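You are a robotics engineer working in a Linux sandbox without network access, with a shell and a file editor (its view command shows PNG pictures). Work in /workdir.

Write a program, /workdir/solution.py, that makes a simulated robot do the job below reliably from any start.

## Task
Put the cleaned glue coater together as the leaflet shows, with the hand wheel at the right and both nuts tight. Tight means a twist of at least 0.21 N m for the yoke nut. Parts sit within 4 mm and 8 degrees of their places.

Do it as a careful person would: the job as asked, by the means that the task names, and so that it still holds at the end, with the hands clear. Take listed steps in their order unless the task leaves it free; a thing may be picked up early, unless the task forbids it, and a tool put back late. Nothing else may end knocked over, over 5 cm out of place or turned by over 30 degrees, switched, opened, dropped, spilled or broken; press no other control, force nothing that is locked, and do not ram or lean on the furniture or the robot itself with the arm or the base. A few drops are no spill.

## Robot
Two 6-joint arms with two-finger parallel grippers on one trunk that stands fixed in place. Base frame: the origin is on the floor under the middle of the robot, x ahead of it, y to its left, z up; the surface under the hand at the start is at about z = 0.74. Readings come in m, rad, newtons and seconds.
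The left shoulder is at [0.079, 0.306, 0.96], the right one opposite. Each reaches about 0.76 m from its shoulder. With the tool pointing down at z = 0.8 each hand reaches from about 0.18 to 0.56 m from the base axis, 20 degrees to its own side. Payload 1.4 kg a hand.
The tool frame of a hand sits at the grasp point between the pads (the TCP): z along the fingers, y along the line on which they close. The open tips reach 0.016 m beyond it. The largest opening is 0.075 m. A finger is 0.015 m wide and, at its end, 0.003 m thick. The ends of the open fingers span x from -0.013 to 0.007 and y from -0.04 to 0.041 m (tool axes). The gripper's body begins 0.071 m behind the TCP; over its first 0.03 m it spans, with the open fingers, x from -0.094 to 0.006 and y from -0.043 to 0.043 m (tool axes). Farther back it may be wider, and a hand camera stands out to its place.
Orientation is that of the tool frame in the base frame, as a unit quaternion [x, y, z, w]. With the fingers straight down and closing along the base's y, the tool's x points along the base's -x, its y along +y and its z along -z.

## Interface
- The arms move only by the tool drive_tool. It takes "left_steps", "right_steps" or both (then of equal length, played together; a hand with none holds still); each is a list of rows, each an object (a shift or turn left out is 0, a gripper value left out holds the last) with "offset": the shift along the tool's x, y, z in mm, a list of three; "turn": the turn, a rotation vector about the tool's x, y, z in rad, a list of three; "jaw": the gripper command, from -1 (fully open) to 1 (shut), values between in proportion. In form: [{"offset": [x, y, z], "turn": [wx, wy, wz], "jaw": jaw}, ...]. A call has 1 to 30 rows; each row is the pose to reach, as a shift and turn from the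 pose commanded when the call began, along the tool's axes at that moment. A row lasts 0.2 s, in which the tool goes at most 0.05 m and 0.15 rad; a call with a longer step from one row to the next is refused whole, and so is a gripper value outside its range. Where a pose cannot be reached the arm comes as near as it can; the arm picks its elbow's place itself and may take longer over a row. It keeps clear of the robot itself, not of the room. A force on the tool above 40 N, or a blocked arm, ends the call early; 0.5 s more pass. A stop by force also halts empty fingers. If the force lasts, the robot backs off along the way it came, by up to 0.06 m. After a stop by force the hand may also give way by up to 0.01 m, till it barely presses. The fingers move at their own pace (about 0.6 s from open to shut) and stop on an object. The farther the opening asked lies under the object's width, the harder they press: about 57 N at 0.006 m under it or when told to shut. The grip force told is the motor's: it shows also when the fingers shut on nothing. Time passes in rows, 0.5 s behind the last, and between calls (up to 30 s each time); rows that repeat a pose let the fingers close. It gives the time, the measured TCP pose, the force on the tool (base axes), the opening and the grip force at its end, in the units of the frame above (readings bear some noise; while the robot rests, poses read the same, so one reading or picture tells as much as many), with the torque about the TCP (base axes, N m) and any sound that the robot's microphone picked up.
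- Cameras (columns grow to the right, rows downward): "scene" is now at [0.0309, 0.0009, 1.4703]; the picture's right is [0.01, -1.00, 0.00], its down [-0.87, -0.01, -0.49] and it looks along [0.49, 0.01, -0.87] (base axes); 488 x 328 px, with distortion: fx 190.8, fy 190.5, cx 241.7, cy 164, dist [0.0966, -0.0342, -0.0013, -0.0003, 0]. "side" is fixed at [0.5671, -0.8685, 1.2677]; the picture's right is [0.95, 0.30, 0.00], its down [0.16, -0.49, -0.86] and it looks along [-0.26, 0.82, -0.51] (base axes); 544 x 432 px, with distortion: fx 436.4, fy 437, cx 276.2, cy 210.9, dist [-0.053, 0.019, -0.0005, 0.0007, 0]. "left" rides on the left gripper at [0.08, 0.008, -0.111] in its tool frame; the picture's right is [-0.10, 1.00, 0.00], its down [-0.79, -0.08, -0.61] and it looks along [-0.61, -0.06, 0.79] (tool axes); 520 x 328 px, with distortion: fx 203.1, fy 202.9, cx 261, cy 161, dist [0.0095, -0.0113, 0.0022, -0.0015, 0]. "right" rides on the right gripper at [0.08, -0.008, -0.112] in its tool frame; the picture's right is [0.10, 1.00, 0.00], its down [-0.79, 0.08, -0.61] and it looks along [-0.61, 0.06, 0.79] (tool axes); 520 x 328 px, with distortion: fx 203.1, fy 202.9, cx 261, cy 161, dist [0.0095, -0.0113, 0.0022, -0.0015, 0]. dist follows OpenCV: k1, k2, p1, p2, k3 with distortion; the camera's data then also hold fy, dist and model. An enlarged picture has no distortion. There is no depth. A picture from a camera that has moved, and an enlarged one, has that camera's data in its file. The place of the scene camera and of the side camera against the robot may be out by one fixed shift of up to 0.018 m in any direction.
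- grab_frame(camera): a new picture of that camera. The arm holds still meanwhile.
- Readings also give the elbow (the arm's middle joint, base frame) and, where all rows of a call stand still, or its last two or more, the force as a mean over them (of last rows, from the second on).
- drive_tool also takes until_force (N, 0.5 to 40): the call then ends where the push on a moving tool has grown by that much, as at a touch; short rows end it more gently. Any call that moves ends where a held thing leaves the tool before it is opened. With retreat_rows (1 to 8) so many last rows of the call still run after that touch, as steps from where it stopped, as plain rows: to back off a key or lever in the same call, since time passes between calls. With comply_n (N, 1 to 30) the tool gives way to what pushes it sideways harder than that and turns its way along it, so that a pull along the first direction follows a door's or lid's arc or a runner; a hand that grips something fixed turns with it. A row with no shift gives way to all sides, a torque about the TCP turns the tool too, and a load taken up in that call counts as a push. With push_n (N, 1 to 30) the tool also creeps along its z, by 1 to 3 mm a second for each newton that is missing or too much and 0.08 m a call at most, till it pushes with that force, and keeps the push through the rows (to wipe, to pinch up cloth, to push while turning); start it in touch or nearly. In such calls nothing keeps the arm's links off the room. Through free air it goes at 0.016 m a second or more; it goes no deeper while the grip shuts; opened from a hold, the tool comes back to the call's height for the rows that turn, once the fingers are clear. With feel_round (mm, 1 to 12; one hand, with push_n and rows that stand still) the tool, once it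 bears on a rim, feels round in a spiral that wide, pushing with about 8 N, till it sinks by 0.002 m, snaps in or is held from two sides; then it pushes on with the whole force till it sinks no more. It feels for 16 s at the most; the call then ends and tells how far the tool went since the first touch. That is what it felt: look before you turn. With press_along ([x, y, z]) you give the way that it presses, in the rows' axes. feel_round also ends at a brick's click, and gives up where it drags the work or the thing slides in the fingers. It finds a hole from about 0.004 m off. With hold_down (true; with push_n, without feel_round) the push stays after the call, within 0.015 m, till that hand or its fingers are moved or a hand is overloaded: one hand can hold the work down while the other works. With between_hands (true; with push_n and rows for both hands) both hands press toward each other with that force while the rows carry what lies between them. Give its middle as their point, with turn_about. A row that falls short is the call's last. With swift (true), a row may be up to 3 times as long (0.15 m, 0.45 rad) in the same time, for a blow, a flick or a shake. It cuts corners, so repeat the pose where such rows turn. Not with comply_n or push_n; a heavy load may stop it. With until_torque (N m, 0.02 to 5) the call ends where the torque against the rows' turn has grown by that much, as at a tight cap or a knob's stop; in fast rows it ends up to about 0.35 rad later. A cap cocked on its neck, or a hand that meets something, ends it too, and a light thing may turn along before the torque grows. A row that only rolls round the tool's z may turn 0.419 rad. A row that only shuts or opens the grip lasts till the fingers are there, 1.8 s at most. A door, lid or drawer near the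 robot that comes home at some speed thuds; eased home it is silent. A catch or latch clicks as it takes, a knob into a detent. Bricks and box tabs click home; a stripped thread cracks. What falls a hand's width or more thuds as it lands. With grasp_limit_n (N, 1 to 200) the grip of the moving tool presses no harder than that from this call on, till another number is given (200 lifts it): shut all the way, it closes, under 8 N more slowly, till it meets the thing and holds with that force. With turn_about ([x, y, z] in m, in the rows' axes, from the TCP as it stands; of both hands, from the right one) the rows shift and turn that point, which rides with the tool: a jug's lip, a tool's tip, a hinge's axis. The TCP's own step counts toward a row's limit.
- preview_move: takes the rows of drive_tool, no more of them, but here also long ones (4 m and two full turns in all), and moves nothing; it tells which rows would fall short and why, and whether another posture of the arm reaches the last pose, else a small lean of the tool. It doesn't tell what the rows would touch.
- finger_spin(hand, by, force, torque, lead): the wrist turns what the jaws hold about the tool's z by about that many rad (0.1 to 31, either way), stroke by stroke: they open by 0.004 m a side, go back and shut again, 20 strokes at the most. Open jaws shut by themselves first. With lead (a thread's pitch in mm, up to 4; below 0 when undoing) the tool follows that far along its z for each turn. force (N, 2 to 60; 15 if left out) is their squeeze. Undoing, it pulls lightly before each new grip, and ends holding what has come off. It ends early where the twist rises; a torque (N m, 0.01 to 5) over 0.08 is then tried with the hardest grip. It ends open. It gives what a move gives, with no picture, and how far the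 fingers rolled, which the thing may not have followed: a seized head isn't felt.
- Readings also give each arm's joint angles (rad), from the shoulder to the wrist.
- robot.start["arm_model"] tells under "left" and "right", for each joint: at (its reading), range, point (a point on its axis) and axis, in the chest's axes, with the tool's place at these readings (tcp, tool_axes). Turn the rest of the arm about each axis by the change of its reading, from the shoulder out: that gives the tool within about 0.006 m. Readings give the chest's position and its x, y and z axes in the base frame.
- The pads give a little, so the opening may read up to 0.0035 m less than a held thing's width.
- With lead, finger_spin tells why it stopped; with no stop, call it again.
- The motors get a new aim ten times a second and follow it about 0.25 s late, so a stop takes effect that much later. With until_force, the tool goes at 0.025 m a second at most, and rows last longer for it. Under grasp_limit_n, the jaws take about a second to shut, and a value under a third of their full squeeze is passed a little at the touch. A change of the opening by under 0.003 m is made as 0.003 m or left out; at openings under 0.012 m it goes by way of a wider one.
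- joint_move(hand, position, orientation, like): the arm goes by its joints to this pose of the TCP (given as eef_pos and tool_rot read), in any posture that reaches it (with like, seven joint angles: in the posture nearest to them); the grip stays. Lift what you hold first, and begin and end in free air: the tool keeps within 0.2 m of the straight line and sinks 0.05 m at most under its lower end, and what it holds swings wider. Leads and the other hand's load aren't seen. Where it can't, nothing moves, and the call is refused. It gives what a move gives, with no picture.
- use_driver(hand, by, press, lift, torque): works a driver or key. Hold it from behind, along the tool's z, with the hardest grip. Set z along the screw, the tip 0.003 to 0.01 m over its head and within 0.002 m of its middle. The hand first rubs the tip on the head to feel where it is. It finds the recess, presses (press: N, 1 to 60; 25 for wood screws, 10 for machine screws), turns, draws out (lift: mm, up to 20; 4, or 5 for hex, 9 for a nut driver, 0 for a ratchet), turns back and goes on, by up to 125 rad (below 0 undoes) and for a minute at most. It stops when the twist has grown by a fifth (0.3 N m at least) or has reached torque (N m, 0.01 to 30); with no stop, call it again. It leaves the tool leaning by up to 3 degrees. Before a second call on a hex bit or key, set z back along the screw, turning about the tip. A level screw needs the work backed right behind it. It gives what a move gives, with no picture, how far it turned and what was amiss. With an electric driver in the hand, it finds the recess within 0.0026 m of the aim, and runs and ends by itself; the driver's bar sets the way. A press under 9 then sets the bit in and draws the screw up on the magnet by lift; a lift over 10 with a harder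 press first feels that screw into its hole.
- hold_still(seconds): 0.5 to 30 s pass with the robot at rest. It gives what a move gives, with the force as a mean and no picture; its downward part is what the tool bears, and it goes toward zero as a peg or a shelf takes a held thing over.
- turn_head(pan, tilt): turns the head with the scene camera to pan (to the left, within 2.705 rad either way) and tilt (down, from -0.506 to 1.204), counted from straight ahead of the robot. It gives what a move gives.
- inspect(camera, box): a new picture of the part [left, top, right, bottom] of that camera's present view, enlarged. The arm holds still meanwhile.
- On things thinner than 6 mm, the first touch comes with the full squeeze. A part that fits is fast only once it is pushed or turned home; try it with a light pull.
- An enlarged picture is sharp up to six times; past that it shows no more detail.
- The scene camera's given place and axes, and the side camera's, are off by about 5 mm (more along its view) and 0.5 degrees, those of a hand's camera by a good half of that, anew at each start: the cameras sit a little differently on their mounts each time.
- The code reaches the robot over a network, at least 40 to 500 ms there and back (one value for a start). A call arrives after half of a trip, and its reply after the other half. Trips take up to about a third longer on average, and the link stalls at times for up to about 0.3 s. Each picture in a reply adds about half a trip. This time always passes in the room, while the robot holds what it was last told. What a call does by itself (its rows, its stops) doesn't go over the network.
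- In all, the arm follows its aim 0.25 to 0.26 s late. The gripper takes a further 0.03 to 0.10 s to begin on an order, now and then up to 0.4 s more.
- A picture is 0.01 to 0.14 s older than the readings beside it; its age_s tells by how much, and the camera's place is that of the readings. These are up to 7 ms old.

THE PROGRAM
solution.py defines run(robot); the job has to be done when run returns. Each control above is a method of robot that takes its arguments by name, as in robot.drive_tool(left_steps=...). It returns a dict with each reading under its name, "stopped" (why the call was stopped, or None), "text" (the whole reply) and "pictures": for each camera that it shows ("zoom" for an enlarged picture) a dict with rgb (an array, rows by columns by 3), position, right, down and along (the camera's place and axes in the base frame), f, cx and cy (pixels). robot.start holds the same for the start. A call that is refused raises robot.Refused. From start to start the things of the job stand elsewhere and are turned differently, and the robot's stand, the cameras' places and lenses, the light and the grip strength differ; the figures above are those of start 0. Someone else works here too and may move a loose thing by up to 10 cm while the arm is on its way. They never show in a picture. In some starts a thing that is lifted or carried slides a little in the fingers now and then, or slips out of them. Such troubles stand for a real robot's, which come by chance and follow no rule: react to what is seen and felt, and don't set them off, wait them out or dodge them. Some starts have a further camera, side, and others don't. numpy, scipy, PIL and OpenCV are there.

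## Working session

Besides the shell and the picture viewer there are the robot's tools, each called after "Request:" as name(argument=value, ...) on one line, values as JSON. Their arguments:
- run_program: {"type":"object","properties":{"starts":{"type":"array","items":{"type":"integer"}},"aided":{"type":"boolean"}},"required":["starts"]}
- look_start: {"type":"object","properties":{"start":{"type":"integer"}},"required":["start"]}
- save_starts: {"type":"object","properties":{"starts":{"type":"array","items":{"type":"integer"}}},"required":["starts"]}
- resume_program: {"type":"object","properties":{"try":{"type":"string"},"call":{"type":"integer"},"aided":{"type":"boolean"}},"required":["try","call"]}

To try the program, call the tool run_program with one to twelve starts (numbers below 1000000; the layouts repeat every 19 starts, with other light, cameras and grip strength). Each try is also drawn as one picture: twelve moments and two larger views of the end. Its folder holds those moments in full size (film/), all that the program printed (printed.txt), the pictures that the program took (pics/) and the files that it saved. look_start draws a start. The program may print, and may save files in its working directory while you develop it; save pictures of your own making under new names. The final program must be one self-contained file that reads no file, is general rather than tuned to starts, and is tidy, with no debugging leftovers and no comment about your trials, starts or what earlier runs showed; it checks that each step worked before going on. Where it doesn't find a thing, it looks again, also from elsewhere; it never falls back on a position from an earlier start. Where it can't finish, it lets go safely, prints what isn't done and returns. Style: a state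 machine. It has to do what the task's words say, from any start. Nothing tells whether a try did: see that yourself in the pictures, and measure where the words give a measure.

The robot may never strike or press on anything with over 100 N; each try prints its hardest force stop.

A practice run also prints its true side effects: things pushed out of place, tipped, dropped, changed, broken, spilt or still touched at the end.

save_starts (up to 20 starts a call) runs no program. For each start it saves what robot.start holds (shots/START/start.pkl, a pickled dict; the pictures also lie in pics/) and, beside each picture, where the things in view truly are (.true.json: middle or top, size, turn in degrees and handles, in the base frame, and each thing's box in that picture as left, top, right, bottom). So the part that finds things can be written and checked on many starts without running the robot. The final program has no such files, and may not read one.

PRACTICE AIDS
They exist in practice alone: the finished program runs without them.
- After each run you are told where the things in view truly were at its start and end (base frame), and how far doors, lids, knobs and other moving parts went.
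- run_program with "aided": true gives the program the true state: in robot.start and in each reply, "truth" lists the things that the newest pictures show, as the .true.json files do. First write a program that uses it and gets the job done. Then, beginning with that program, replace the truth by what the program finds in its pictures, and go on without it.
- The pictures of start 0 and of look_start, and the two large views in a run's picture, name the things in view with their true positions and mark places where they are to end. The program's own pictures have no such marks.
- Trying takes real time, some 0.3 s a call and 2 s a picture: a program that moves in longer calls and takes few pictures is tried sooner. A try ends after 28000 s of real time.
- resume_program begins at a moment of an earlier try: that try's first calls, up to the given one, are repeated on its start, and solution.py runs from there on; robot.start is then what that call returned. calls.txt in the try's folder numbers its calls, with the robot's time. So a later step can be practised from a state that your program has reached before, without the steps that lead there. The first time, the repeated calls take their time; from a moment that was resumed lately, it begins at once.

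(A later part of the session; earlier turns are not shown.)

```bash
cd /workdir; cat src/d_reach.py src/e_plan.py
```

```text
# ---------------------------------------------------------------- the arms' reach

HANDS = ("right", "left")
LIMITS = np.array([(-2.583, 3.019), (-1.536, 2.059), (0.035, 3.054), (-1.536, 1.536), (0.035, 3.107),
                   (-2.059, 2.059)])
UPPER_ARM, FOREARM, CRANK, WRIST = 0.264, np.hypot(0.245, 0.06), np.arctan2(0.06, 0.245), 0.074
LEAST_BEND = 0.6
TO_WRIST = np.array([-0.044, 0, -0.1663])
FLANGE = turn(EY, np.pi / 2) @ pose(-TO_WRIST)


class Linkage:
    """An arm's joints and links, with the errors that its camera has revealed.

    error holds everywhere; drift is the motion that makes up for what is left of
    it near the posture from which the frame was last seen.
    """

    SPREAD = np.r_[[12 * MM] * 3, [1.5 * DEG] * 3, [1.8 * DEG] * 6,
                   np.array([0.06, 0.1, 0.4, 1.2]) * DEG, [1.5 * MM] * 3, [0.35 * DEG] * 3]

    def __init__(self, hand):
        self.side = 1.0 if hand == "right" else -1.0
        self.shoulder = np.array([0.06, -0.3 * self.side, 0.96])
        self.error = np.zeros(len(self.SPREAD))
        self.drift = np.eye(4)
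        self.sightings = []

    def links(self, q):
        s, q = self.side, np.moveaxis(q, -1, 0)
        steps = (hinge(self.shoulder, 2, s * q[0]), hinge(0.02 * EX, 1, q[1]),
                 hinge(UPPER_ARM * EZ, 1, q[2] - np.pi / 2), hinge((0.245, 0, 0.06), 1, q[3]),
                 hinge(WRIST * EX, 2, s * (np.pi / 2 - q[4])), hinge(0 * EX, 0, s * q[5]), FLANGE)
        return list(itertools.accumulate(steps, np.matmul))

    def read_tool(self, q):
        """The tool pose that the robot reads at these joint angles."""
        return self.links(q)[-1]

    def read_joints(self, T):
        """The joint angles at which the robot reads a tool pose, or a stack of them."""
        R = T[..., :3, :3]
        x, y, z = np.moveaxis(T[..., :3, 3] + R @ TO_WRIST - self.shoulder, -1, 0)
        bearing = np.arctan2(y, x)
        c, s = np.cos(bearing)[..., None], np.sin(bearing)[..., None]
        out, across = c * R[..., 0, :] + s * R[..., 1, :], c * R[..., 1, :] - s * R[..., 0, :]
        pitch = np.arctan2(-R[..., 2, 2], out[..., 2])
        u, v = np.hypot(x, y) - 0.02 - WRIST * np.cos(pitch), z + WRIST * np.sin(pitch)
        bend = (u * u + v * v - UPPER_ARM ** 2 - FOREARM ** 2) / (2 * UPPER_ARM * FOREARM)
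        bend = np.where(bend < 1, np.arccos(np.clip(bend, -1, 1)), 1 - bend)
        lift = np.arctan2(u, v) - np.arctan2(FOREARM * np.sin(bend), UPPER_ARM + FOREARM * np.cos(bend))
        return np.stack([self.side * bearing, lift, bend + CRANK, pitch - lift - bend - CRANK + np.pi / 2,
                         np.pi / 2 - self.side * np.arcsin(np.clip(across[..., 2], -1, 1)),
                         self.side * np.arctan2(across[..., 0], across[..., 1])], -1)

    @staticmethod
    def _slip(q, error):
        """How far the links stand from their readings: offsets, and sag under their weight."""
        fore = q[..., 1] + q[..., 2] - np.pi / 2
        hand = fore + q[..., 3]
        wrist = (1.1 + 0.5 * np.sin(q[..., 4])) * np.cos(hand)
        elbow = 5.3 * np.cos(fore - CRANK) + wrist
        loads = np.stack([0 * hand, 8.6 * np.sin(q[..., 1]) + elbow - 7.5, elbow - 5.8, wrist - 0.6,
                          0.5 * np.sin(hand) * np.cos(q[..., 4]), 0 * hand], -1)
        return error[6:12] + loads * np.r_[0, error[12:16], 0]

    def _ends(self, error):
        base = shifted(about(self.shoulder, rot(error[3:6])), error[:3])
        return self.drift @ base, nudged(np.eye(4), error[16:])

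    def tool(self, q, error=None):
        """Where the tool truly is at these joint readings."""
        error = self.error if error is None else error
        base, tip = self._ends(error)
        return base @ self.read_tool(q + self._slip(q, error)) @ tip

    def joints(self, T):
        """The joint readings that truly bring the tool to a pose, or to a stack of them."""
        base, tip = self._ends(self.error)
        q = self.read_joints(inv(base) @ T @ inv(tip))
        return q - self._slip(q - self.error[6:12], self.error)

    @staticmethod
    def slack(q):
        """How far joint angles stay from the limits and from a stretched elbow (rad)."""
        room = np.minimum(q - LIMITS[:, 0], LIMITS[:, 1] - q).min(-1)
        return np.minimum(room, (q[..., 2] - LEAST_BEND) / 1.6 + 0.03)

    def jacobian(self, q, point):
        """Motion of a point on the tool, and the tool's turn, for each joint's turn."""
        links, s = self.links(q), self.side
        axes = [T[:3, :3] @ a for T, a in zip(links, (s * EZ, EY, EY, EY, -s * EZ, s * EX))]
        return np.array([np.r_[np.cross(a, point - T[:3, 3]), a] for a, T in zip(axes, links)]).T

    def balls(self, q):
        """Centres of balls of 45 mm radius that cover the forearm and wrist, for a stack of angles."""
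        fore = q[:, 1] + q[:, 2] - np.pi / 2
        hand = fore + q[:, 3]
        elbow = np.c_[0.02 + UPPER_ARM * np.sin(q[:, 1]), UPPER_ARM * np.cos(q[:, 1])]
        along = FOREARM * np.c_[np.cos(fore - CRANK), -np.sin(fore - CRANK)]
        wrist = elbow + along + WRIST * np.c_[np.cos(hand), -np.sin(hand)]
        flat = np.stack([elbow + k * along for k in (0, 0.25, 0.5, 0.75, 1)]
                        + [wrist, wrist + 0.06 * np.c_[np.sin(hand), np.cos(hand)]], 1)
        bearing = self.side * q[:, :1]
        local = np.stack([flat[..., 0] * np.cos(bearing), flat[..., 0] * np.sin(bearing), flat[..., 1]], -1)
        return self.shoulder + self.error[:3] + local

    def off_body(self, q):
        """How far the arm stays from the room that the robot keeps free round its body."""
        corners, balls = gripper_corners(self.read_tool(q), WIDEST), self.balls(q) - self.error[:3]
        room = []
        for points, radius in ((corners, 0.0), (balls, 0.04)):
            x, y, z = np.moveaxis(points, -1, 0)
            deck = np.hypot(np.maximum(x - 0.16, 0), np.maximum(z - 0.865, 0))
            room.append(np.minimum(deck, np.hypot(x + 0.043, y) - 0.03).min(1) - radius)
        return np.minimum(*room) - 0.018

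    def sensitivity(self, q):
        """How the tool's true pose changes with each error, in units of its spread."""
        here = self.tool(q)
        return np.array([step_between(here, self.tool(q, self.error + step)) / 0.01
                         for step in np.diag(self.SPREAD) * 0.01]).T

    def learn(self, q, T, spread):
        """Takes in that the tool was seen at T, with this covariance, at these readings."""
        spread = spread + np.diag(np.r_[[0.5 * MM] * 3, [0.1 * DEG] * 3] ** 2)
        self.sightings.append([q, T, np.linalg.inv(spread), self.sensitivity(q)])
        for _ in range(4):
            information, pull = np.eye(len(self.error)), -self.error / self.SPREAD
            for joints, seen, firmness, slopes in self.sightings:
                miss = step_between(self.tool(joints), seen)
                trust = firmness / (1 + miss @ firmness @ miss / 30)
                information += slopes.T @ trust @ slopes
                pull += slopes.T @ trust @ miss
            self.error = self.error + np.linalg.solve(information, pull) * self.SPREAD


# ---------------------------------------------------------------- the bench

TABLE_Z = 0.74
MAT_HEIGHT = 9 * MM
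MAT = Shape([box(-167.5, 167.5, -155, 155, 0, 9)], spacing=6)
PEGS = Shape([lathe(((9, 3), (17, 3)), (109, 50 * s), 6) for s in SIDES]).skin(3 * MM)


class Thing:
    """A part on the bench, in a hand or in its seat."""

    def __init__(self, kind, T):
        self.kind, self.T = kind, T
        self.seat, self.inspected = None, False

    @property
    def cloud(self):
        return apply(self.T, self.kind.cloud)

    @property
    def place(self):
        return self.T[:3, 3]


class Seat:
    """A part's place in the frame and the way down into it (heights above the seat, mm).

    The part starts down at clear, meets its guides at mouth, and is let go at one
    of drops.  It is first stirred on the guides, where its friction is rub, up to
    stirs times.  Then it meets them leaning (degrees about x and y) and off to one
    side (mm along x and y), so that an edge catches as a shove (N) slides it to the
    middle.  On its way down it is pushed outward (N), past the collar of a roller
    below it.  The fingers then open by spare.
    """

    def __init__(self, kind, at, clear, mouth, drops, stirs, lean, aside, shove=2.5, rub=0.35, outward=0, spare=9):
        self.kind, self.at = kind, pose(np.array(at) * MM)
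        self.clear, self.mouth, self.drops = clear * MM, mouth * MM, np.array(drops) * MM
        self.stirs, self.rub = stirs, rub
        self.lean, self.aside, self.shove = np.array(lean) * DEG, np.array(aside) * MM, shove
        self.outward, self.spare = outward * np.sign(at[0]), spare * MM
        self.thing, self.tries = None, 0

    def off(self, T):
        """How far a pose (frame's axes) is from this seat; under 1 the part sits in it."""
        home = self.home(T)
        middle = np.vstack([np.diag(self.kind.shape.low), np.diag(self.kind.shape.high)])
        lifted = (apply(T, middle) - apply(home, middle))[:, 2].max() - (8.5 * MM if self.kind is NUT else 0)
        leeway = 1.4 * MM if self.kind in (STEEL, RUBBER) else MM
        return max(lifted / (2.4 * leeway), norm((T - home)[:2, 3]) / (3.4 * leeway), angle_between(T, home) / (7 * DEG))

    def home(self, T):
        """The part's pose in this seat that looks right and is turned most like T (frame's axes)."""
        at = self.kind.nearest(self.at, T)
        if self.kind.axis is not None:
            at[:3, :3] = swing(T[:3, :3] @ self.kind.axis, at[:3, :3] @ self.kind.axis) @ T[:3, :3]
        return at


def leaflet_steps():
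    """The seats in the order of the leaflet; those of one step are in one list."""
    def pair(kind, z, *way, y=0, **more):
        return [Seat(kind, (POST_X * s, y * s, z), *way, **more) for s in SIDES]

    slot, groove = (1, (-4.5, 9), (3, -3)), (2, (0, 3), (-3, 0))
    return [[Seat(TROUGH, (0, 0, 25.2), 120, 4.2, (0,), 0, (-4, 2.5), (-3, -3), 2)],
            pair(LOWER, 36.1, 133, 95.9, (30, 50, 65, 78, 84), *slot),
            [Seat(STEEL, (0, 0, 43.8), 124, 5, (0, 3), *groove, spare=2.4)],
            pair(MIDDLE, 65.1, 117, 79.9, (0, 20, 35, 50, 65), *slot, outward=2),
            [Seat(RUBBER, (0, 0, 85.8), 82, 5, (0, 3), *groove)],
            pair(UPPER, 98.4, 75, 38.1, (0, 12, 22, 28), *slot, outward=2),
            pair(SLEEVE, 111.5, 40, 8.5, (0, 2), 2, (0, 12), (2.5, 0), rub=0.75),
            [Seat(YOKE, (0, 0, 127.8), 42, 26, (0, 6), 4, (0, 0), (1.5, 1.5), 1)],
            pair(NUT, 140, 34, 17.8, (8.5,), 2, (-8, 8), (2, 2), 1, 0.45, y=STUD_Y),
            [Seat(FEED, (0, SOCKET_Y, 39), 45, 13.8, (0, 4), 1, (-6, 4), (-3, -3))]]


class Bench:
    """What is known of the table and the things on it."""

    def __init__(self, frame):
        self.frame = frame
        self.things = [frame]
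        self.mats, self.stands, self.backdrop = [], [], None
        self.fixtures = self.reserved = np.zeros((0, 3))
        self.front = np.array([1.0, 0.0, -0.2])
        self.handicaps, self.misses = {}, []

    def loose(self, kind=None):
        return [t for t in self.things[1:] if not t.seat and kind in (None, t.kind)]

    def assembly(self):
        """The shapes of the frame and of the parts in their seats, with their poses in the frame."""
        return [(t.kind.shape, inv(self.frame.T) @ t.T) for t in self.things if t.seat or t is self.frame]

    def lacks(self, kind):
        """How many parts of a kind are not accounted for."""
        return 1 + (kind in SMALL_PARTS) - sum(t.kind is kind for t in self.things)

    def give_up(self, thing):
        """Forgets a loose part that a hand's camera did not find, and notes where that was."""
        if thing in self.loose():
            self.things.remove(thing)
            self.misses.append(thing)

    def inside(self, points):
        """How far points lie behind the table's front edge."""
        return points[..., :2] @ self.front[:2] + self.front[2]

    def ground(self, points, swell=0.0):
        """Height of the table or mat under points."""
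        height = np.full(np.shape(points)[:-1], TABLE_Z)
        for T in self.mats:
            local = (points[..., :2] - T[:2, 3]) @ T[:2, :2]
            height[np.all(np.abs(local) < MAT.high[:2] + swell, axis=-1)] = TABLE_Z + MAT_HEIGHT
        return height

    def height_of(self, kind, T):
        """How far a part would have to sink to touch the ground, or its stands."""
        points = apply(T, kind.cloud[::max(1, len(kind.cloud) // 400)])
        local = apply(inv(self.frame.T), points)[:, :2]
        on_base = np.all((local > FRAME.shape.low[:2] + 4 * MM) & (local < FRAME.shape.high[:2] - 4 * MM), axis=1)
        ground = np.where(on_base, TABLE_Z + 14.5 * MM, self.ground(points, -1.5 * MM))
        return float((points[:, 2] - ground).min()) - kind.raised

    def in_frame(self, T):
        x, y, _ = apply(inv(self.frame.T), T[:3, 3])
        return abs(x) < 0.1 and abs(y) < 0.045

    def move_frame(self, T):
        motion = T @ inv(self.frame.T)
        for thing in self.things:
            if thing.seat or thing is self.frame:
                thing.T = motion @ thing.T

    def cloud(self, without=()):
        return np.vstack([self.fixtures] + [t.cloud for t in self.things if t not in without])

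    def clearance(self, linkage, tools, gaps, cloud):
        """How far gripper and arm stay from the cloud, and the gripper from the ground."""
        corners = gripper_corners(tools, gaps)
        above = (corners[..., 2] - self.ground(corners, 3 * MM)).min(1)
        low, high = corners.min((0, 1)) - Field.FAR, corners.max((0, 1)) + Field.FAR
        apart = gripper_clearance(tools, gaps, cloud[np.all((cloud > low) & (cloud < high), axis=1)])
        q = linkage.joints(tools)
        balls, apart = linkage.balls(q), np.minimum(apart, linkage.off_body(q))
        above = np.minimum(above, balls[..., 2].min(1) - TABLE_Z - 0.06)
        close = balls[..., 2] < cloud[:, 2].max(initial=0) + 0.07
        if close.any():
            room = np.full(close.shape, np.inf)
            room[close] = cKDTree(cloud[::5], balanced_tree=False).query(balls[close], distance_upper_bound=0.08)[0]
            apart = np.minimum(apart, room.min(1) - 0.05)
        return apart, above


# ---------------------------------------------------------------- choosing grips

STAND_OFF = 55 * MM
LIFT = 30 * MM
LEG_COST = 1.6
STROKE_OPENING = 46 * MM
STROKE_STEP = 7.5 * DEG


def ease(slack):
    """Worth of a posture with so much slack in its tightest joint."""
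    return np.where(slack > 0.04, -4 * np.maximum(0.28 - slack, 0), -np.inf)


def roominess(apart, above):
    """Worth of so much room to other things and to the ground."""
    worth = -np.maximum(9 * MM - apart, 0) / (6 * MM) - np.maximum(4.5 * MM - above, 0) / (4 * MM)
    worth -= np.maximum(2 * MM - apart, 0) / (1 * MM)
< truncated lines 314-375 >
...:
        """Worth of the least room over several poses of each candidate."""
        worth = np.zeros(len(gaps))
        for tools in ways:
            live = np.isfinite(worth)
            if live.any():
                room = self.bench.clearance(self.linkages[arm], tools[live], gaps[live], self.cloud)
                worth[live] = np.minimum(worth[live], roominess(*room))
        return worth

    def room(self, arm, tools, grips):
        ways = [tools, backed(tools, 20 * MM), backed(tools, STAND_OFF)]
        ways += [shifted(tools, h * EZ) for h in np.arange(self.lift, 10 * MM, -25 * MM)]
        return self._along(arm, ways, self.grips.opening[grips])


class SeatStation(Station):
    """A seat in the frame; the part may be let go some way above it."""

    def __init__(self, bench, linkages, seat, cloud):
        self.seat = seat
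        self.drop = {}
        super().__init__(bench, linkages, seat.kind, bench.frame.T @ seat.at, cloud)

    def moves(self):
        seat = self.seat
        return (lambda T: shifted(T, seat.clear * EZ), lambda T: shifted(T, seat.drops[-1] * EZ),
                lambda T: backed(shifted(T, seat.drops[-1] * EZ), STAND_OFF))

    def _off_the_ground(self):
        return np.ones(self.scores.shape[1:], bool)

    def room(self, arm, tools, grips):
        seat, width = self.seat, self.grips.width[grips]
        heights = np.arange(seat.drops[-1], seat.clear + 10 * MM, 15 * MM)
        way_down = self._along(arm, [shifted(tools, h * EZ) for h in heights], width)
        worth = np.full((len(seat.drops), len(tools)), -np.inf)
        live = np.isfinite(way_down)
        for k, drop in reversed(list(enumerate(seat.drops))):
            low = shifted(tools[live], drop * EZ)
            room = self._along(arm, [backed(low, b) for b in (0, 20 * MM, STAND_OFF)], width[live] + seat.spare)
            room[self.linkages[arm].slack(self.linkages[arm].joints(low)) < 0.04] = -np.inf
            worth[k, live] = np.minimum(room, way_down[live]) - 0.5 * (k / len(seat.drops)) ** 2
            worth[k] -= 1.2 * bool(drop and seat.outward)
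            live &= np.isfinite(worth[k])
        for tool, k in zip(tools, worth.argmax(0)):
            self.drop[tool.round(5).tobytes()] = seat.drops[k]
        return worth.max(0)

    def drop_for(self, tool):
        return self.drop[tool.round(5).tobytes()]


class Leg:
    """One carry: an arm takes a part at one station and leaves it at the next."""

    def __init__(self, arm, grip, start, goal):
        self.arm, self.grip, self.start, self.goal = arm, grip, start, goal
        self.take, self.leave = start.tool(arm, grip), goal.tool(arm, grip)
        self.width, self.opening = start.grips.width[grip], start.grips.opening[grip]

    def shun(self, bench):
        """Makes this grip, and those like it, worth less from now on."""
        kind, grips = self.start.kind, self.start.grips
        alike = np.einsum("nij,ij->n", grips.G[:, :3, :3], grips.G[self.grip, :3, :3]) > 1 + 2 * np.cos(22 * DEG)
        handicap = bench.handicaps.setdefault(kind, np.zeros((len(HANDS), len(grips.G)), np.float32))
        handicap[self.arm, alike & (grips.width == self.width)] += 0.7


def chain(start, goals, rests, count, floor=-np.inf):
    """The best way from start to one of the goals in so many legs, and its worth."""
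    worth = start.grips.worth.astype(np.float32)
    layers = [[start]] + [rests] * (count - 1) + [goals]
    tables = {id(layer): np.array([s.best().ravel() for s in layer]) for layer in layers}
    each = np.tile(worth, len(start.linkages)) - np.ravel(start.bench.handicaps.get(start.kind, 0))
    for _ in range(400):
        values, holds = [np.zeros(1, np.float32)], []
        for before, after in zip(layers, layers[1:]):
            live = np.isfinite(values[-1])
            holds.append((values[-1][live, None] + tables[id(before)][live]).max(0, initial=-np.inf) + each)
            values.append((holds[-1] + tables[id(after)]).max(1) - LEG_COST)
        at, total = int(values[-1].argmax()), float(values[-1].max())
        if not total > floor:
            break
        legs, sound = [], True
        for k in reversed(range(count)):
            options = holds[k] + tables[id(layers[k + 1])][at]
            choice = int(options.argmax())
            arm, grip = divmod(choice, len(worth))
            came = int((values[k] + tables[id(layers[k])][:, choice]).argmax())
            rivals = options.reshape(-1, len(worth))[arm]
            batch = np.argsort(-rivals, kind="stable")[:min(60, np.isfinite(rivals).sum())]
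            ends = ((layers[k], came), (layers[k + 1], at))
            legs.insert(0, Leg(arm, grip, *(layer[i] for layer, i in ends)))
            for layer, i in ends:
                sound &= layer[i].check(arm, batch)
                tables[id(layer)][i] = layer[i].best().ravel()
            at = came
        if sound:
            return legs, total
    return None, -np.inf


def free_spots(bench, thing, others, count=9):
    """Level places, clear of the other points, where a part can be set down and gripped anew."""
    x, y = np.meshgrid(np.arange(0.22, 0.58, 0.02), np.arange(-0.5, 0.64, 0.02))
    spots = np.c_[x.ravel(), y.ravel(), 0 * x.ravel()]
    size = min(thing.kind.shape.radius, 0.035)
    height = bench.ground(spots, size + 10 * MM)
    level = height == bench.ground(spots, -size - 10 * MM)
    spots[:, 2] = height
    room = cKDTree(others[::4, :2]).query(spots[:, :2])[0] - size
    merit = np.where(level & (room > 0.025) & (bench.inside(spots) > 0.04), np.minimum(room, 0.08), -np.inf)
    merit -= 0.15 * np.hypot(spots[:, 0] - 0.36, spots[:, 1] - bench.frame.place[1])
    chosen = []
    while len(chosen) < count and np.isfinite(merit.max()):
        chosen.append(spots[merit.argmax()])
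        merit[np.linalg.norm(spots - chosen[-1], axis=1) < 0.09] = -np.inf
    return chosen


def rest_poses(bench, thing):
    """Poses in which a part can lie at the free spots."""
    others = np.vstack([bench.cloud([thing]), bench.reserved])
    kind, cloud, spots = thing.kind, cKDTree(others[::3]), free_spots(bench, thing, others)
    poses = []
    for T, spot in itertools.product(kind.stances[::2], spots):
        T = shifted(T, spot - kind.lowest(T) * EZ)
        points = apply(T, kind.cloud[::8])
        if (np.all(bench.ground(points, 6 * MM) <= spot[2]) and bench.inside(points).min() > -0.02
                and cloud.query(points)[0].min() > 15 * MM):
            poses.append(T)
    return poses


def plan(bench, linkages, thing, seats):
    """The legs that bring a part into one of the seats, or None."""
    cloud = bench.cloud([thing])
    start = Station(bench, linkages, thing.kind, thing.T, cloud)
    goals = [SeatStation(bench, linkages, seat, cloud) for seat in seats]
    legs, worth = chain(start, goals, [], 1)
    rests = None
    for count in (2, 3):
        if worth < -count * LEG_COST - 1.0:
            if rests is None:
                rests = [Station(bench, linkages, thing.kind, T, cloud) for T in rest_poses(bench, thing)]
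            if rests:
                other, other_worth = chain(start, goals, rests, count, worth)
                if other:
                    legs, worth = other, other_worth
    return legs, worth


def plan_aside(bench, linkages, thing):
    """The leg that takes a part to a free spot, or None."""
    cloud = bench.cloud([thing])
    rests = [Station(bench, linkages, thing.kind, T, cloud) for T in rest_poses(bench, thing)]
    return chain(Station(bench, linkages, thing.kind, thing.T, cloud), rests, [], 1)[0] if rests else None


def plan_fetch(bench, linkages, thing):
    """The leg that takes a small part, gripped from any side as if it were an upright drum, to a free spot; or None."""
    points = thing.cloud
    middle = (points.min(0) + points.max(0)) / 2
    radius, half = np.linalg.norm((points - middle)[:, :2], axis=1).max() / MM, np.ptp(points[:, 2]) / 2 / MM
    drum = Thing(Kind(thing.kind.name, Shape([lathe(((-half, radius), (half, radius)))]), turns(EZ, 36),
                      [Hold(EY, 2 * radius - 1, [(0, 0, z * half) for z in (0, 0.4)], (4, 8, 12), spare=6)]),
                 pose(middle))
    cloud = bench.cloud([thing])
    rests = [Station(bench, linkages, drum.kind, pose(spot + half * MM * EZ), cloud)
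             for spot in free_spots(bench, thing, np.vstack([cloud, bench.reserved]))]
    for rest in rests:
        rest.scores -= 8 * max(rest.T[0, 3] - 0.42, 0)
    legs = chain(Station(bench, linkages, drum.kind, drum.T, cloud), rests, [], 1)[0] if rests else None
    if legs:
        legs[0].start.T, legs[0].goal.T = thing.T, legs[0].leave @ inv(legs[0].take) @ thing.T
    return legs


def plan_release(bench, linkage, thing, grip, opening, origin):
    """A pose in which a part can be let go as it is held, and that of the tool there; or None.

    That is where it came from or at a free spot, and else a little above them.
    """
    held = types.SimpleNamespace(G=inv(grip)[None], opening=np.array([opening]))
    cloud, best, merit = bench.cloud([thing]), None, -np.inf
    places = rest_poses(bench, thing) + [origin] * (not bench.in_frame(origin))
    for height in np.array([0, 5, 10, 18]) * MM:
        for T in places:
            rest = Station(bench, [linkage], thing.kind, shifted(T, height * EZ), cloud, held)
            rest.scores += 2 * (T[2, 2] > 0.99)
            while rest.best().max() > merit and not rest.check(0, np.array([0])):
                pass
            if rest.best().max() > merit:
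                best, merit = (rest.T, rest.tool(0, 0)), rest.best().max()
        if best:
            break
    return best


def plan_rake(bench, linkages, thing):
    """The arm, the tool pose with a fingertip on a part's top, and the shift that drags it nearer; or None.

    The farther behind its middle the tip rests, the less the part tends to tip over.
    """
    cloud, points = bench.cloud([thing]), thing.cloud
    tree, top = cKDTree(cloud[::3]), points[points[:, 2] > points[:, 2].max() - 2.5 * MM]
    arm = int(np.argmin([norm(thing.place - linkage.shoulder) for linkage in linkages]))
    linkage, drag, gain = linkages[arm], None, 6 * MM
    inward = unit((linkage.shoulder - thing.place) * (1, 1, 0))
    for angle in np.array([0, -20, 20, -40, 40, -55, 55]) * DEG:
        for length in np.arange(8, 61, 4) * MM:
            moved = points[::6] + length * rot(EZ * angle) @ inward
            if (bench.ground(moved, 3 * MM).max() > points[:, 2].min() + 5 * MM
                    or tree.query(moved)[0].min() < min(8 * MM, tree.query(points[::6])[0].min() - MM)):
                break
            if length * np.cos(angle) ** 3 > gain:
                drag, gain = length * rot(EZ * angle) @ inward, length * np.cos(angle) ** 3
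    if drag is None:
        return None
    tools = np.array([turn(EZ, np.arctan2(-inward[1], -inward[0]) + yaw) @ turn(EY, np.pi - tilt) @ turn(EZ, roll)
                      for yaw in np.arange(-30, 31, 15) * DEG for tilt in np.arange(20, 71, 2.5) * DEG
                      for roll in np.arange(-100, 101, 10) * DEG])
    corners = gripper_corners(tools, 0.0)
    tips = corners[np.arange(len(tools)), corners[..., 2].argmin(1)]
    tools = shifted(tools, top.mean(0) - tips)[np.linalg.norm(tips, axis=1) < 25 * MM]
    for share in (0.85, 0.6, 0.3, 0, -0.4):
        touches = shifted(tools, share * ((top - top.mean(0)) @ unit(drag)).min() * unit(drag))
        worth = np.zeros(len(tools))
        for shift in (0 * drag, drag, 20 * MM * EZ):
            moved = shifted(touches, shift)
            apart, above = bench.clearance(linkage, moved, 0.0, cloud)
            worth += roominess(apart, above - 3 * MM) + ease(linkage.slack(linkage.joints(moved)) + 0.04)
        if np.isfinite(worth).any():
            return arm, touches[worth.argmax()], drag
    return None


def swept(T, goal):
    """Points of the frame's base on its way to another place."""
    base = FRAME.cloud[FRAME.cloud[:, 2] < 6 * MM][::3]
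    return np.vstack([apply(blend(T, goal, share), base) for share in np.linspace(0, 1, 9)])


def berth(bench):
    """The best place in both arms' reach to which the frame can slide without meeting a mat."""
    T = bench.frame.T
    corners = box(*np.c_[FRAME.shape.low, FRAME.shape.high].ravel())[::2]
    edge = np.linspace(corners[[0, 1, 3, 2]], corners[[1, 3, 2, 0]], 12).reshape(-1, 3)
    near = [cKDTree(t.cloud[::6, :2]) for t in bench.things[1:] if abs(t.place[1] - T[1, 3]) < 0.3]
    best, merit = T, -np.inf
    for shift in itertools.product(np.arange(0, -0.26, -0.01), np.arange(-0.1, 0.11, 0.01), [0]):
        goal = shifted(T, shift)
        way = apply(T, edge) + np.linspace(0.15, 1, 7)[:, None, None] * shift
        room = sum(np.all(bench.ground(way, swell) == TABLE_Z) for swell in (4 * MM, 12 * MM, 20 * MM))
        worth = 0.012 * room - abs(goal[0, 3] - 0.39) - 0.25 * abs(goal[1, 3] - 0.03) - 0.1 * abs(shift[1])
        if room and bench.inside(way[-1]).min() > 0.012 and worth > merit:
            worth -= 0.025 * sum(tree.query(way[..., :2])[0].min() < 21 * MM for tree in near)
            if worth > merit:
                best, merit = goal, worth
    return best


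def plan_pull(bench, linkages, goal):
    """The leg that slides the frame to a place, or None."""
    ends = [Station(bench, linkages, FRAME, T, bench.cloud([bench.frame])) for T in (bench.frame.T, goal)]
    way = unit(goal[:3, 3] - bench.frame.place)
    lever = (FRAME.grips.G[:, :3, 3] - (0, -18 * MM, 0)) @ goal[:3, :3].T
    ends[0].scores += 10 * lever @ way - 20 * np.abs(lever @ np.cross(EZ, way))
    legs = chain(ends[0], ends[1:], [], 1)[0]
    return legs and legs[0]


def plan_strokes(bench, linkages, seat):
    """The best strokes on a nut: each an arm and a row of tool poses that turns clockwise about the stud."""
    cloud, angles = bench.cloud([seat.thing]), np.arange(2 * np.pi, -2 * np.pi, -STROKE_STEP)
    spins, strokes = bench.frame.T @ seat.at @ hinge(3 * MM * EZ, 2, angles), []
    for tilt, (arm, linkage) in itertools.product(np.arange(-20, 51, 10) * DEG, enumerate(linkages)):
        tools = spins @ turn(EY, np.pi - tilt) @ pose((1.5 * MM, 0, -10 * MM - 2 * MM * abs(np.sin(tilt))))
        q = linkage.joints(tools)
        good = np.minimum(linkage.slack(q), linkage.slack(linkage.joints(backed(tools, 40 * MM)))) > 0.06
        if good.any():
            good[good] = bench.clearance(linkage, tools[good], STROKE_OPENING, cloud)[0] > 1.5 * MM
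        good[1:] &= np.abs(np.diff(q, axis=0)).max(1) < 0.3
        first, last = max(np.flatnonzero(np.diff(np.r_[0, good, 0])).reshape(-1, 2), key=np.diff, default=(0, 0))
        count = min(last - first, 21)
        start = (first + last - count) // 2
        if count > 3:
            strokes.append(((count - 3) * np.cos(tilt) ** 4, arm, tools[start:start + count]))
    return [stroke[1:] for stroke in sorted(strokes, key=lambda s: -s[0])[:3]]
```

```bash
cd /workdir; cat src/f_arm.py
```

```text
# ---------------------------------------------------------------- moving an arm

NO_PUSH = np.zeros(3)


class Trouble(Exception):
    """A step did not go as it should."""


class Lost(Trouble):
    """A thing is not where it was."""

    def __init__(self, message, thing=None):
        super().__init__(message)
        self.thing = thing


class Slipped(Trouble):
    """The fingers have shut further on what they held."""


class NoWay(Trouble):
    """The arm cannot get where it should go; nothing has moved."""


def box_round(camera, points, margin):
    """The part of a camera's picture that shows these points with a margin (m)."""
    pixels, depth = camera.project(points)
    spare = (margin * camera.f / depth)[:, None] * (1 + ((pixels - camera.centre) / camera.f) ** 2)
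    low, high = (np.clip(p, 0, camera.size) for p in ((pixels - spare).min(0), (pixels + spare).max(0)))
    half = camera.size * max(((high - low) / camera.size).max(), 1 / 6) / 2
    middle = np.clip((low + high) / 2, half, camera.size - half)
    return [int(round(v)) for v in np.r_[middle - half, middle + half]]


def bent(q):
    """Joint angles, drawn in where the elbow is too straight for the robot to follow them."""
    return q + np.maximum(LEAST_BEND - q[..., 2:3], 0) * (0, -0.49, 1, -0.51, 0, 0)


class Arm:
    """An arm with soft, rubbing joints, its gripper and its camera.

    Poses are true ones.  The aims sent to the robot lie beyond them by what
    friction and loads take away, and the links trail the motors by their play.
    """

    STIFFNESS = np.array([80.0, 80.0, 80.0, 10.0, 10.0, 10.0])
    PLAY = np.array([2.4, 0.8, 0.3, 0.1, 1.3, 0.7]) * 1e-3
    LAG = np.array([[-7, -18, -16, -13, -13, -11], [6.5, 20, 10, 13, 12, 10]]) * 1e-3
    PARKED = np.array([-1.05, -0.25, 1.85, 1.05, np.pi / 2, 0.0])

    def __init__(self, robot, hand):
        self.robot, self.hand = robot, hand
        self.linkage = Linkage(hand)
        self.lag = self.LAG.copy()
        self.opening = WIDEST
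        self.held = self.grip = self.aim = self.other = None
        self.push, self.held_gap = NO_PUSH, 0.0
        self.q = self.motors = np.zeros(6)
        self._read(robot.start)
        self.camera = View(robot.start["pictures"][hand])
        self.mount = self.read_mount = inv(self.linkage.read_tool(self.motors)) @ self.camera.T

    def _trail(self, motors):
        self.motors, self.q = motors, np.clip(self.q, motors - self.PLAY, motors + self.PLAY)

    def _read(self, reply):
        self._trail(np.delete(np.array(reply[self.hand + "_joint angles"], float), 2))
        self.gap = float(reply[self.hand + "_finger_gap"])
        self.text = reply["text"]
        self.stopped = reply["stopped"] or ("out of reach" if "hand out of reach" in self.text else None)

    @property
    def tool(self):
        return self.linkage.tool(self.q)

    @property
    def load(self):
        """Pose of the held part."""
        return self.tool @ self.grip

    @property
    def parked(self):
        return np.abs(self.q - self.PARKED).max() < 0.2

    def _ask(self, control, **arguments):
        try:
            self._read(control(**arguments))
        except self.robot.Refused as refusal:
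            raise Trouble(f"a move was refused: {refusal}")
        if self.stopped:
            self.other.aim = None

    def _take_over(self):
        """Makes the commanded pose a known one, as it is not at the start or after a stop of either arm."""
        aim = self.q + self.lag.mean(0) + self._yielding(self.q, NO_PUSH)
        T = self.linkage.read_tool(aim)
        self._ask(self.robot.joint_move, hand=self.hand, position=T[:3, 3].tolist(),
                  orientation=Rotation.from_matrix(T[:3, :3]).as_quat().tolist())
        self.aim, self.push = aim, NO_PUSH

    def _rows(self, aims):
        """Splits a series of joint aims into calls whose rows keep the limits."""
        aims = np.vstack([self.aim, aims])
        while True:
            tools = self.linkage.read_tool(aims)
            steps = inv(tools[:-1]) @ tools[1:]
            long = np.flatnonzero((np.linalg.norm(steps[:, :3, 3], axis=1) > 0.048)
                                  | (np.trace(steps, axis1=1, axis2=2) < 2 + 2 * np.cos(0.145)))
            if not len(long):
                return [aims[k:k + 30] for k in range(1, len(aims), 30)]
            aims = np.insert(aims, long + 1, (aims[long] + aims[long + 1]) / 2, axis=0)

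    def _drive(self, aims, **options):
        jaw = float(np.clip(1 - 2 * self.opening / WIDEST, -1, 1))
        for part in self._rows(np.clip(aims, LIMITS[:, 0] + 0.004, LIMITS[:, 1] - 0.004)):
            back = inv(self.linkage.read_tool(self.aim))
            steps = back @ self.linkage.read_tool(part)
            rows = [{"offset": (T[:3, 3] / MM).tolist(), "turn": rotvec(T).tolist(), "jaw": jaw} for T in steps]
            self._ask(self.robot.drive_tool, **{self.hand + "_steps": rows}, **options)
            self.aim = None if self.stopped else part[-1]
            if self.held and self.gap < self.held_gap - 4 * MM:
                self.held_gap = self.gap
                raise Slipped(f"the {self.held.kind.name} has slipped")
            if self.stopped:
                raise Trouble(f"the {self.hand} arm was stopped: {self.stopped}")

    def _yielding(self, q, push):
        """How far the joints give under the held part's weight and a push (N) through it."""
        T = self.linkage.read_tool(q)
        if self.held:
            push, T = push + 9.81 * self.held.kind.mass * EZ, T @ self.grip
        return self.linkage.jacobian(q, T[:3, 3])[:3].T @ push / self.STIFFNESS if push.any() else 0.0

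    def _lead(self, path, pushes):
        """Drives along a path; gives the way that each joint went last, and from where."""
        if self.aim is None:
            self._take_over()
        around = np.vstack([self.q, path, path[-1]])
        moving = np.ptp(around, axis=0) > 2e-3
        way, since, aims = np.zeros(6), self.q, []
        for k, (q, push) in enumerate(zip(path, pushes)):
            ahead = around[k + 2] - around[k]
            new = np.where(moving & (np.abs(ahead) > 3e-4), np.sign(ahead), way)
            since, way = np.where(new * way < 0, around[k], since), new
            aims.append(q + self.lag.mean(0) + way * (self.lag[1] - self.lag[0]) / 2 + self._yielding(q, push))
        self.push = pushes[-1]
        self._drive(aims + aims[-1:])
        self.q = np.clip(since, self.motors - self.PLAY, self.motors + self.PLAY)
        return way, since

    def follow(self, path, pushes=None):
        """Takes the joints through a row of angles each; without pushes it learns their lag."""
        path = bent(np.asarray(path))
        if pushes is not None:
            self._lead(path, pushes)
            return
        known = self.lag
        for rows in (path, path[-1:], path[-1:]):
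            way, since = self._lead(rows, np.zeros((len(rows), 3)))
            short = np.clip(path[-1] - self.q, -0.012, 0.012) * (way * (path[-1] - since) > 3e-3)
            self.lag = np.clip(self.lag + short * np.where(np.array([[-1], [1]]) == way, 0.55, 0.2),
                               self.LAG - 0.022, self.LAG + 0.022)
            if norm(self.linkage.tool(path[-1])[:3, 3] - self.tool[:3, 3]) < 15 * MM:
                return
        self.lag = known
        raise Trouble(f"something is in the {self.hand} arm's way")

    def _line(self, poses, pace, least):
        """Joint angles along straight lines through the poses, and how far along each row is."""
        way, along = [], []
        for k, (A, B) in enumerate(zip([self.tool, *poses], poses)):
            step = step_between(A, B)
            count = int(max(norm(step[:3]) / pace, 0.15 * norm(step[3:]) / pace, least[k])) + 1
            way += [nudged(A, step * (n + 1) / count) for n in range(count)]
            along += [k + (n + 1) / count for n in range(count)]
        path = self.linkage.joints(np.array(way))
        if self.linkage.slack(path).min() < min(-0.035, self.linkage.slack(self.q) - 0.01):
            raise NoWay(f"the {self.hand} arm cannot reach where it should go")
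        return path, along

    def move(self, *poses, pace=8 * MM):
        """Moves the tool through free air, along straight lines through the poses."""
        self.follow(self._line(poses, pace, [0] * len(poses))[0])

    def press(self, *stages, pace=3 * MM):
        """Moves the tool where it may touch; each stage is a pose and the push (N) to have there."""
        pushes = np.vstack([self.push] + [push for _, push in stages])
        path, along = self._line([T for T, _ in stages], pace, np.linalg.norm(np.diff(pushes, axis=0), axis=1))
        self.follow(path, np.transpose([np.interp(along, range(len(pushes)), p) for p in pushes.T]))

    def relax(self):
        """Stops pressing, and stays where it is."""
        self.press((self.tool, NO_PUSH))

    def settle(self, T, within=1.2 * MM):
        """Works off what a move has left between the tool and a pose."""
        for _ in range(3):
            miss = step_between(self.tool, T)
            if norm(miss[:3]) < within and norm(miss[3:]) < within / 0.08:
                break
            self.move(T)

    def set_jaws(self, opening, limit=200):
        """Moves the fingers, which press with the limit (N) at most."""
        self.opening = opening
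        if self.aim is None:
            self._take_over()
        self._drive([self.aim] * 3, grasp_limit_n=limit)

    def twist(self, point, way):
        """The torque about the upright through a point that the joints' give tells, after a move this way."""
        given = self.aim - self.q - self.lag.mean(0) - way * (self.lag[1] - self.lag[0]) / 2
        noise = np.array([0.4, 0.6, 0.6, 0.05, 0.05, 0.04])
        slopes = self.linkage.jacobian(self.q, self.linkage.read_tool(self.q)[:3] @ inv(self.tool) @ np.r_[point, 1])
        slopes = slopes / noise
        known = np.diag(np.array([5.0, 5.0, 5.0, 0.15, 0.15, 1.0]) ** -2)
        return np.linalg.solve(slopes @ slopes.T + known, slopes @ (given * self.STIFFNESS / noise))[5]

    def look(self, points, margin):
        """An enlarged picture of these points."""
        self.camera.T = self.tool @ self.mount
        picture = self.robot.inspect(camera=self.hand, box=box_round(self.camera, points, margin))
        picture = picture["pictures"]["zoom"]
        self._trail(self.linkage.read_joints(camera_pose(picture) @ inv(self.read_mount)))
        return View(picture, self.tool @ self.mount, gripper_screens(self.tool, self.gap))

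    def _room(self, bench, path, cloud, tree, wanted):
        """The least room that gripper, arm and held part have at each row of a path."""
        tools = self.linkage.tool(np.asarray(path))
        gap = self.gap if self.held else max(self.gap, self.opening)
        apart, above = bench.clearance(self.linkage, tools, gap, cloud)
        if wanted > Field.FAR:
            apart = np.where(apart < Field.FAR - MM, apart, tree.query(gripper_corners(tools, gap))[0].min(1))
        room = np.minimum(apart, above)
        if self.held:
            points = self.held.kind.cloud[::max(1, len(self.held.kind.cloud) // 250)]
            points = np.array([apply(T @ self.grip, points) for T in tools])
            apart = tree.query(points, distance_upper_bound=0.03)[0] - 2 * MM
            room = np.minimum(room, np.minimum(apart, points[..., 2] - bench.ground(points)).min(1))
        return room

    def _lifted(self, q, height, tuck):
        """A posture like q with the tool at least so high, and drawn toward the shoulder."""
        T = self.linkage.tool(q)
        inward = unit((self.linkage.shoulder - T[:3, 3]) * (1, 1, 0))
        q = bent(self.linkage.joints(shifted(T, max(height - T[2, 3], 0) * EZ + tuck * inward)))
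        return np.clip(q, LIMITS[:, 0] + 0.05, LIMITS[:, 1] - 0.05)

    def _spaced(self, postures):
        """Rows of joint angles that lead through the postures, slower at both ends."""
        path = [postures[0]]
        for a, b in zip(postures, postures[1:]):
            step = step_between(self.linkage.read_tool(a), self.linkage.read_tool(b))
            size = max(norm(step[:3]) / 0.028, np.abs(b - a).max() / 0.11)
            path += list(np.linspace(a, b, int(np.ceil(size)) + 1)[1:])
        if len(path) > 1:
            path[1:1] = [0.65 * path[0] + 0.35 * path[1]]
            path[-1:-1] = [path[-1] + share * (path[-2] - path[-1]) for share in (0.45, 0.15)]

    def route(self, bench, goal, wanted=22 * MM):
        """The lowest way to a posture that keeps the wanted room, or else the roomiest."""
        cloud = bench.cloud([self.held])
        tree = cKDTree(cloud[::2], balanced_tree=False)
        ends = self._room(bench, [self.q, goal], cloud, tree, wanted) - 1.5 * MM
        places = [self.linkage.tool(q)[:3, 3] for q in (self.q, goal)]
        best, least = None, -np.inf
        for tuck, height in itertools.product((0, 0.06, 0.14), (0, 0.84, 0.88, 0.92, 0.96, 1.0, 1.05)):
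            ups = [[self._lifted(q, height, t) for t in (0, tuck)] for q in (self.q, goal)]
            path = self._spaced([self.q, *ups[0], *ups[1][::-1], goal])
            tips = self.linkage.tool(path)[:, :3, 3]
            need = np.min([end + 0.25 * np.linalg.norm(tips - p, axis=1) for end, p in zip(ends, places)], 0)
            spare = (self._room(bench, path, cloud, tree, wanted) - np.minimum(need, wanted)).min()
            if spare > least:
                best, least = path, spare
            if least >= 0:
                break
        if least < -0.6 * wanted:
            raise NoWay(f"the {self.hand} arm finds no free way")
        return best

    def travel(self, bench, T):
        if norm(T[:3, 3] - self.tool[:3, 3]) > 0.06 or angle_between(T, self.tool) > 20 * DEG:
            self.linkage.drift = np.eye(4)
        self.follow(self.route(bench, self.linkage.joints(T)))

    def rise(self):
        """Parks the arm by a way high above the table."""
        self.follow(self._spaced([self.q, self._lifted(self.q, 1.02, 0), self.PARKED]))

    def park(self, bench):
        self.linkage.drift = np.eye(4)
        if not self.parked:
            try:
                self.follow(self.route(bench, self.PARKED))
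            except NoWay:
                self.rise()

    def withdraw(self, by=STAND_OFF):
        """Takes the empty fingers back the way they came, or else upward."""
        for T in (backed(self.tool, by), shifted(backed(self.tool, by / 2), by / 2 * EZ), backed(self.tool, by / 2)):
            try:
                return self.move(T)
            except NoWay:
                continue
```

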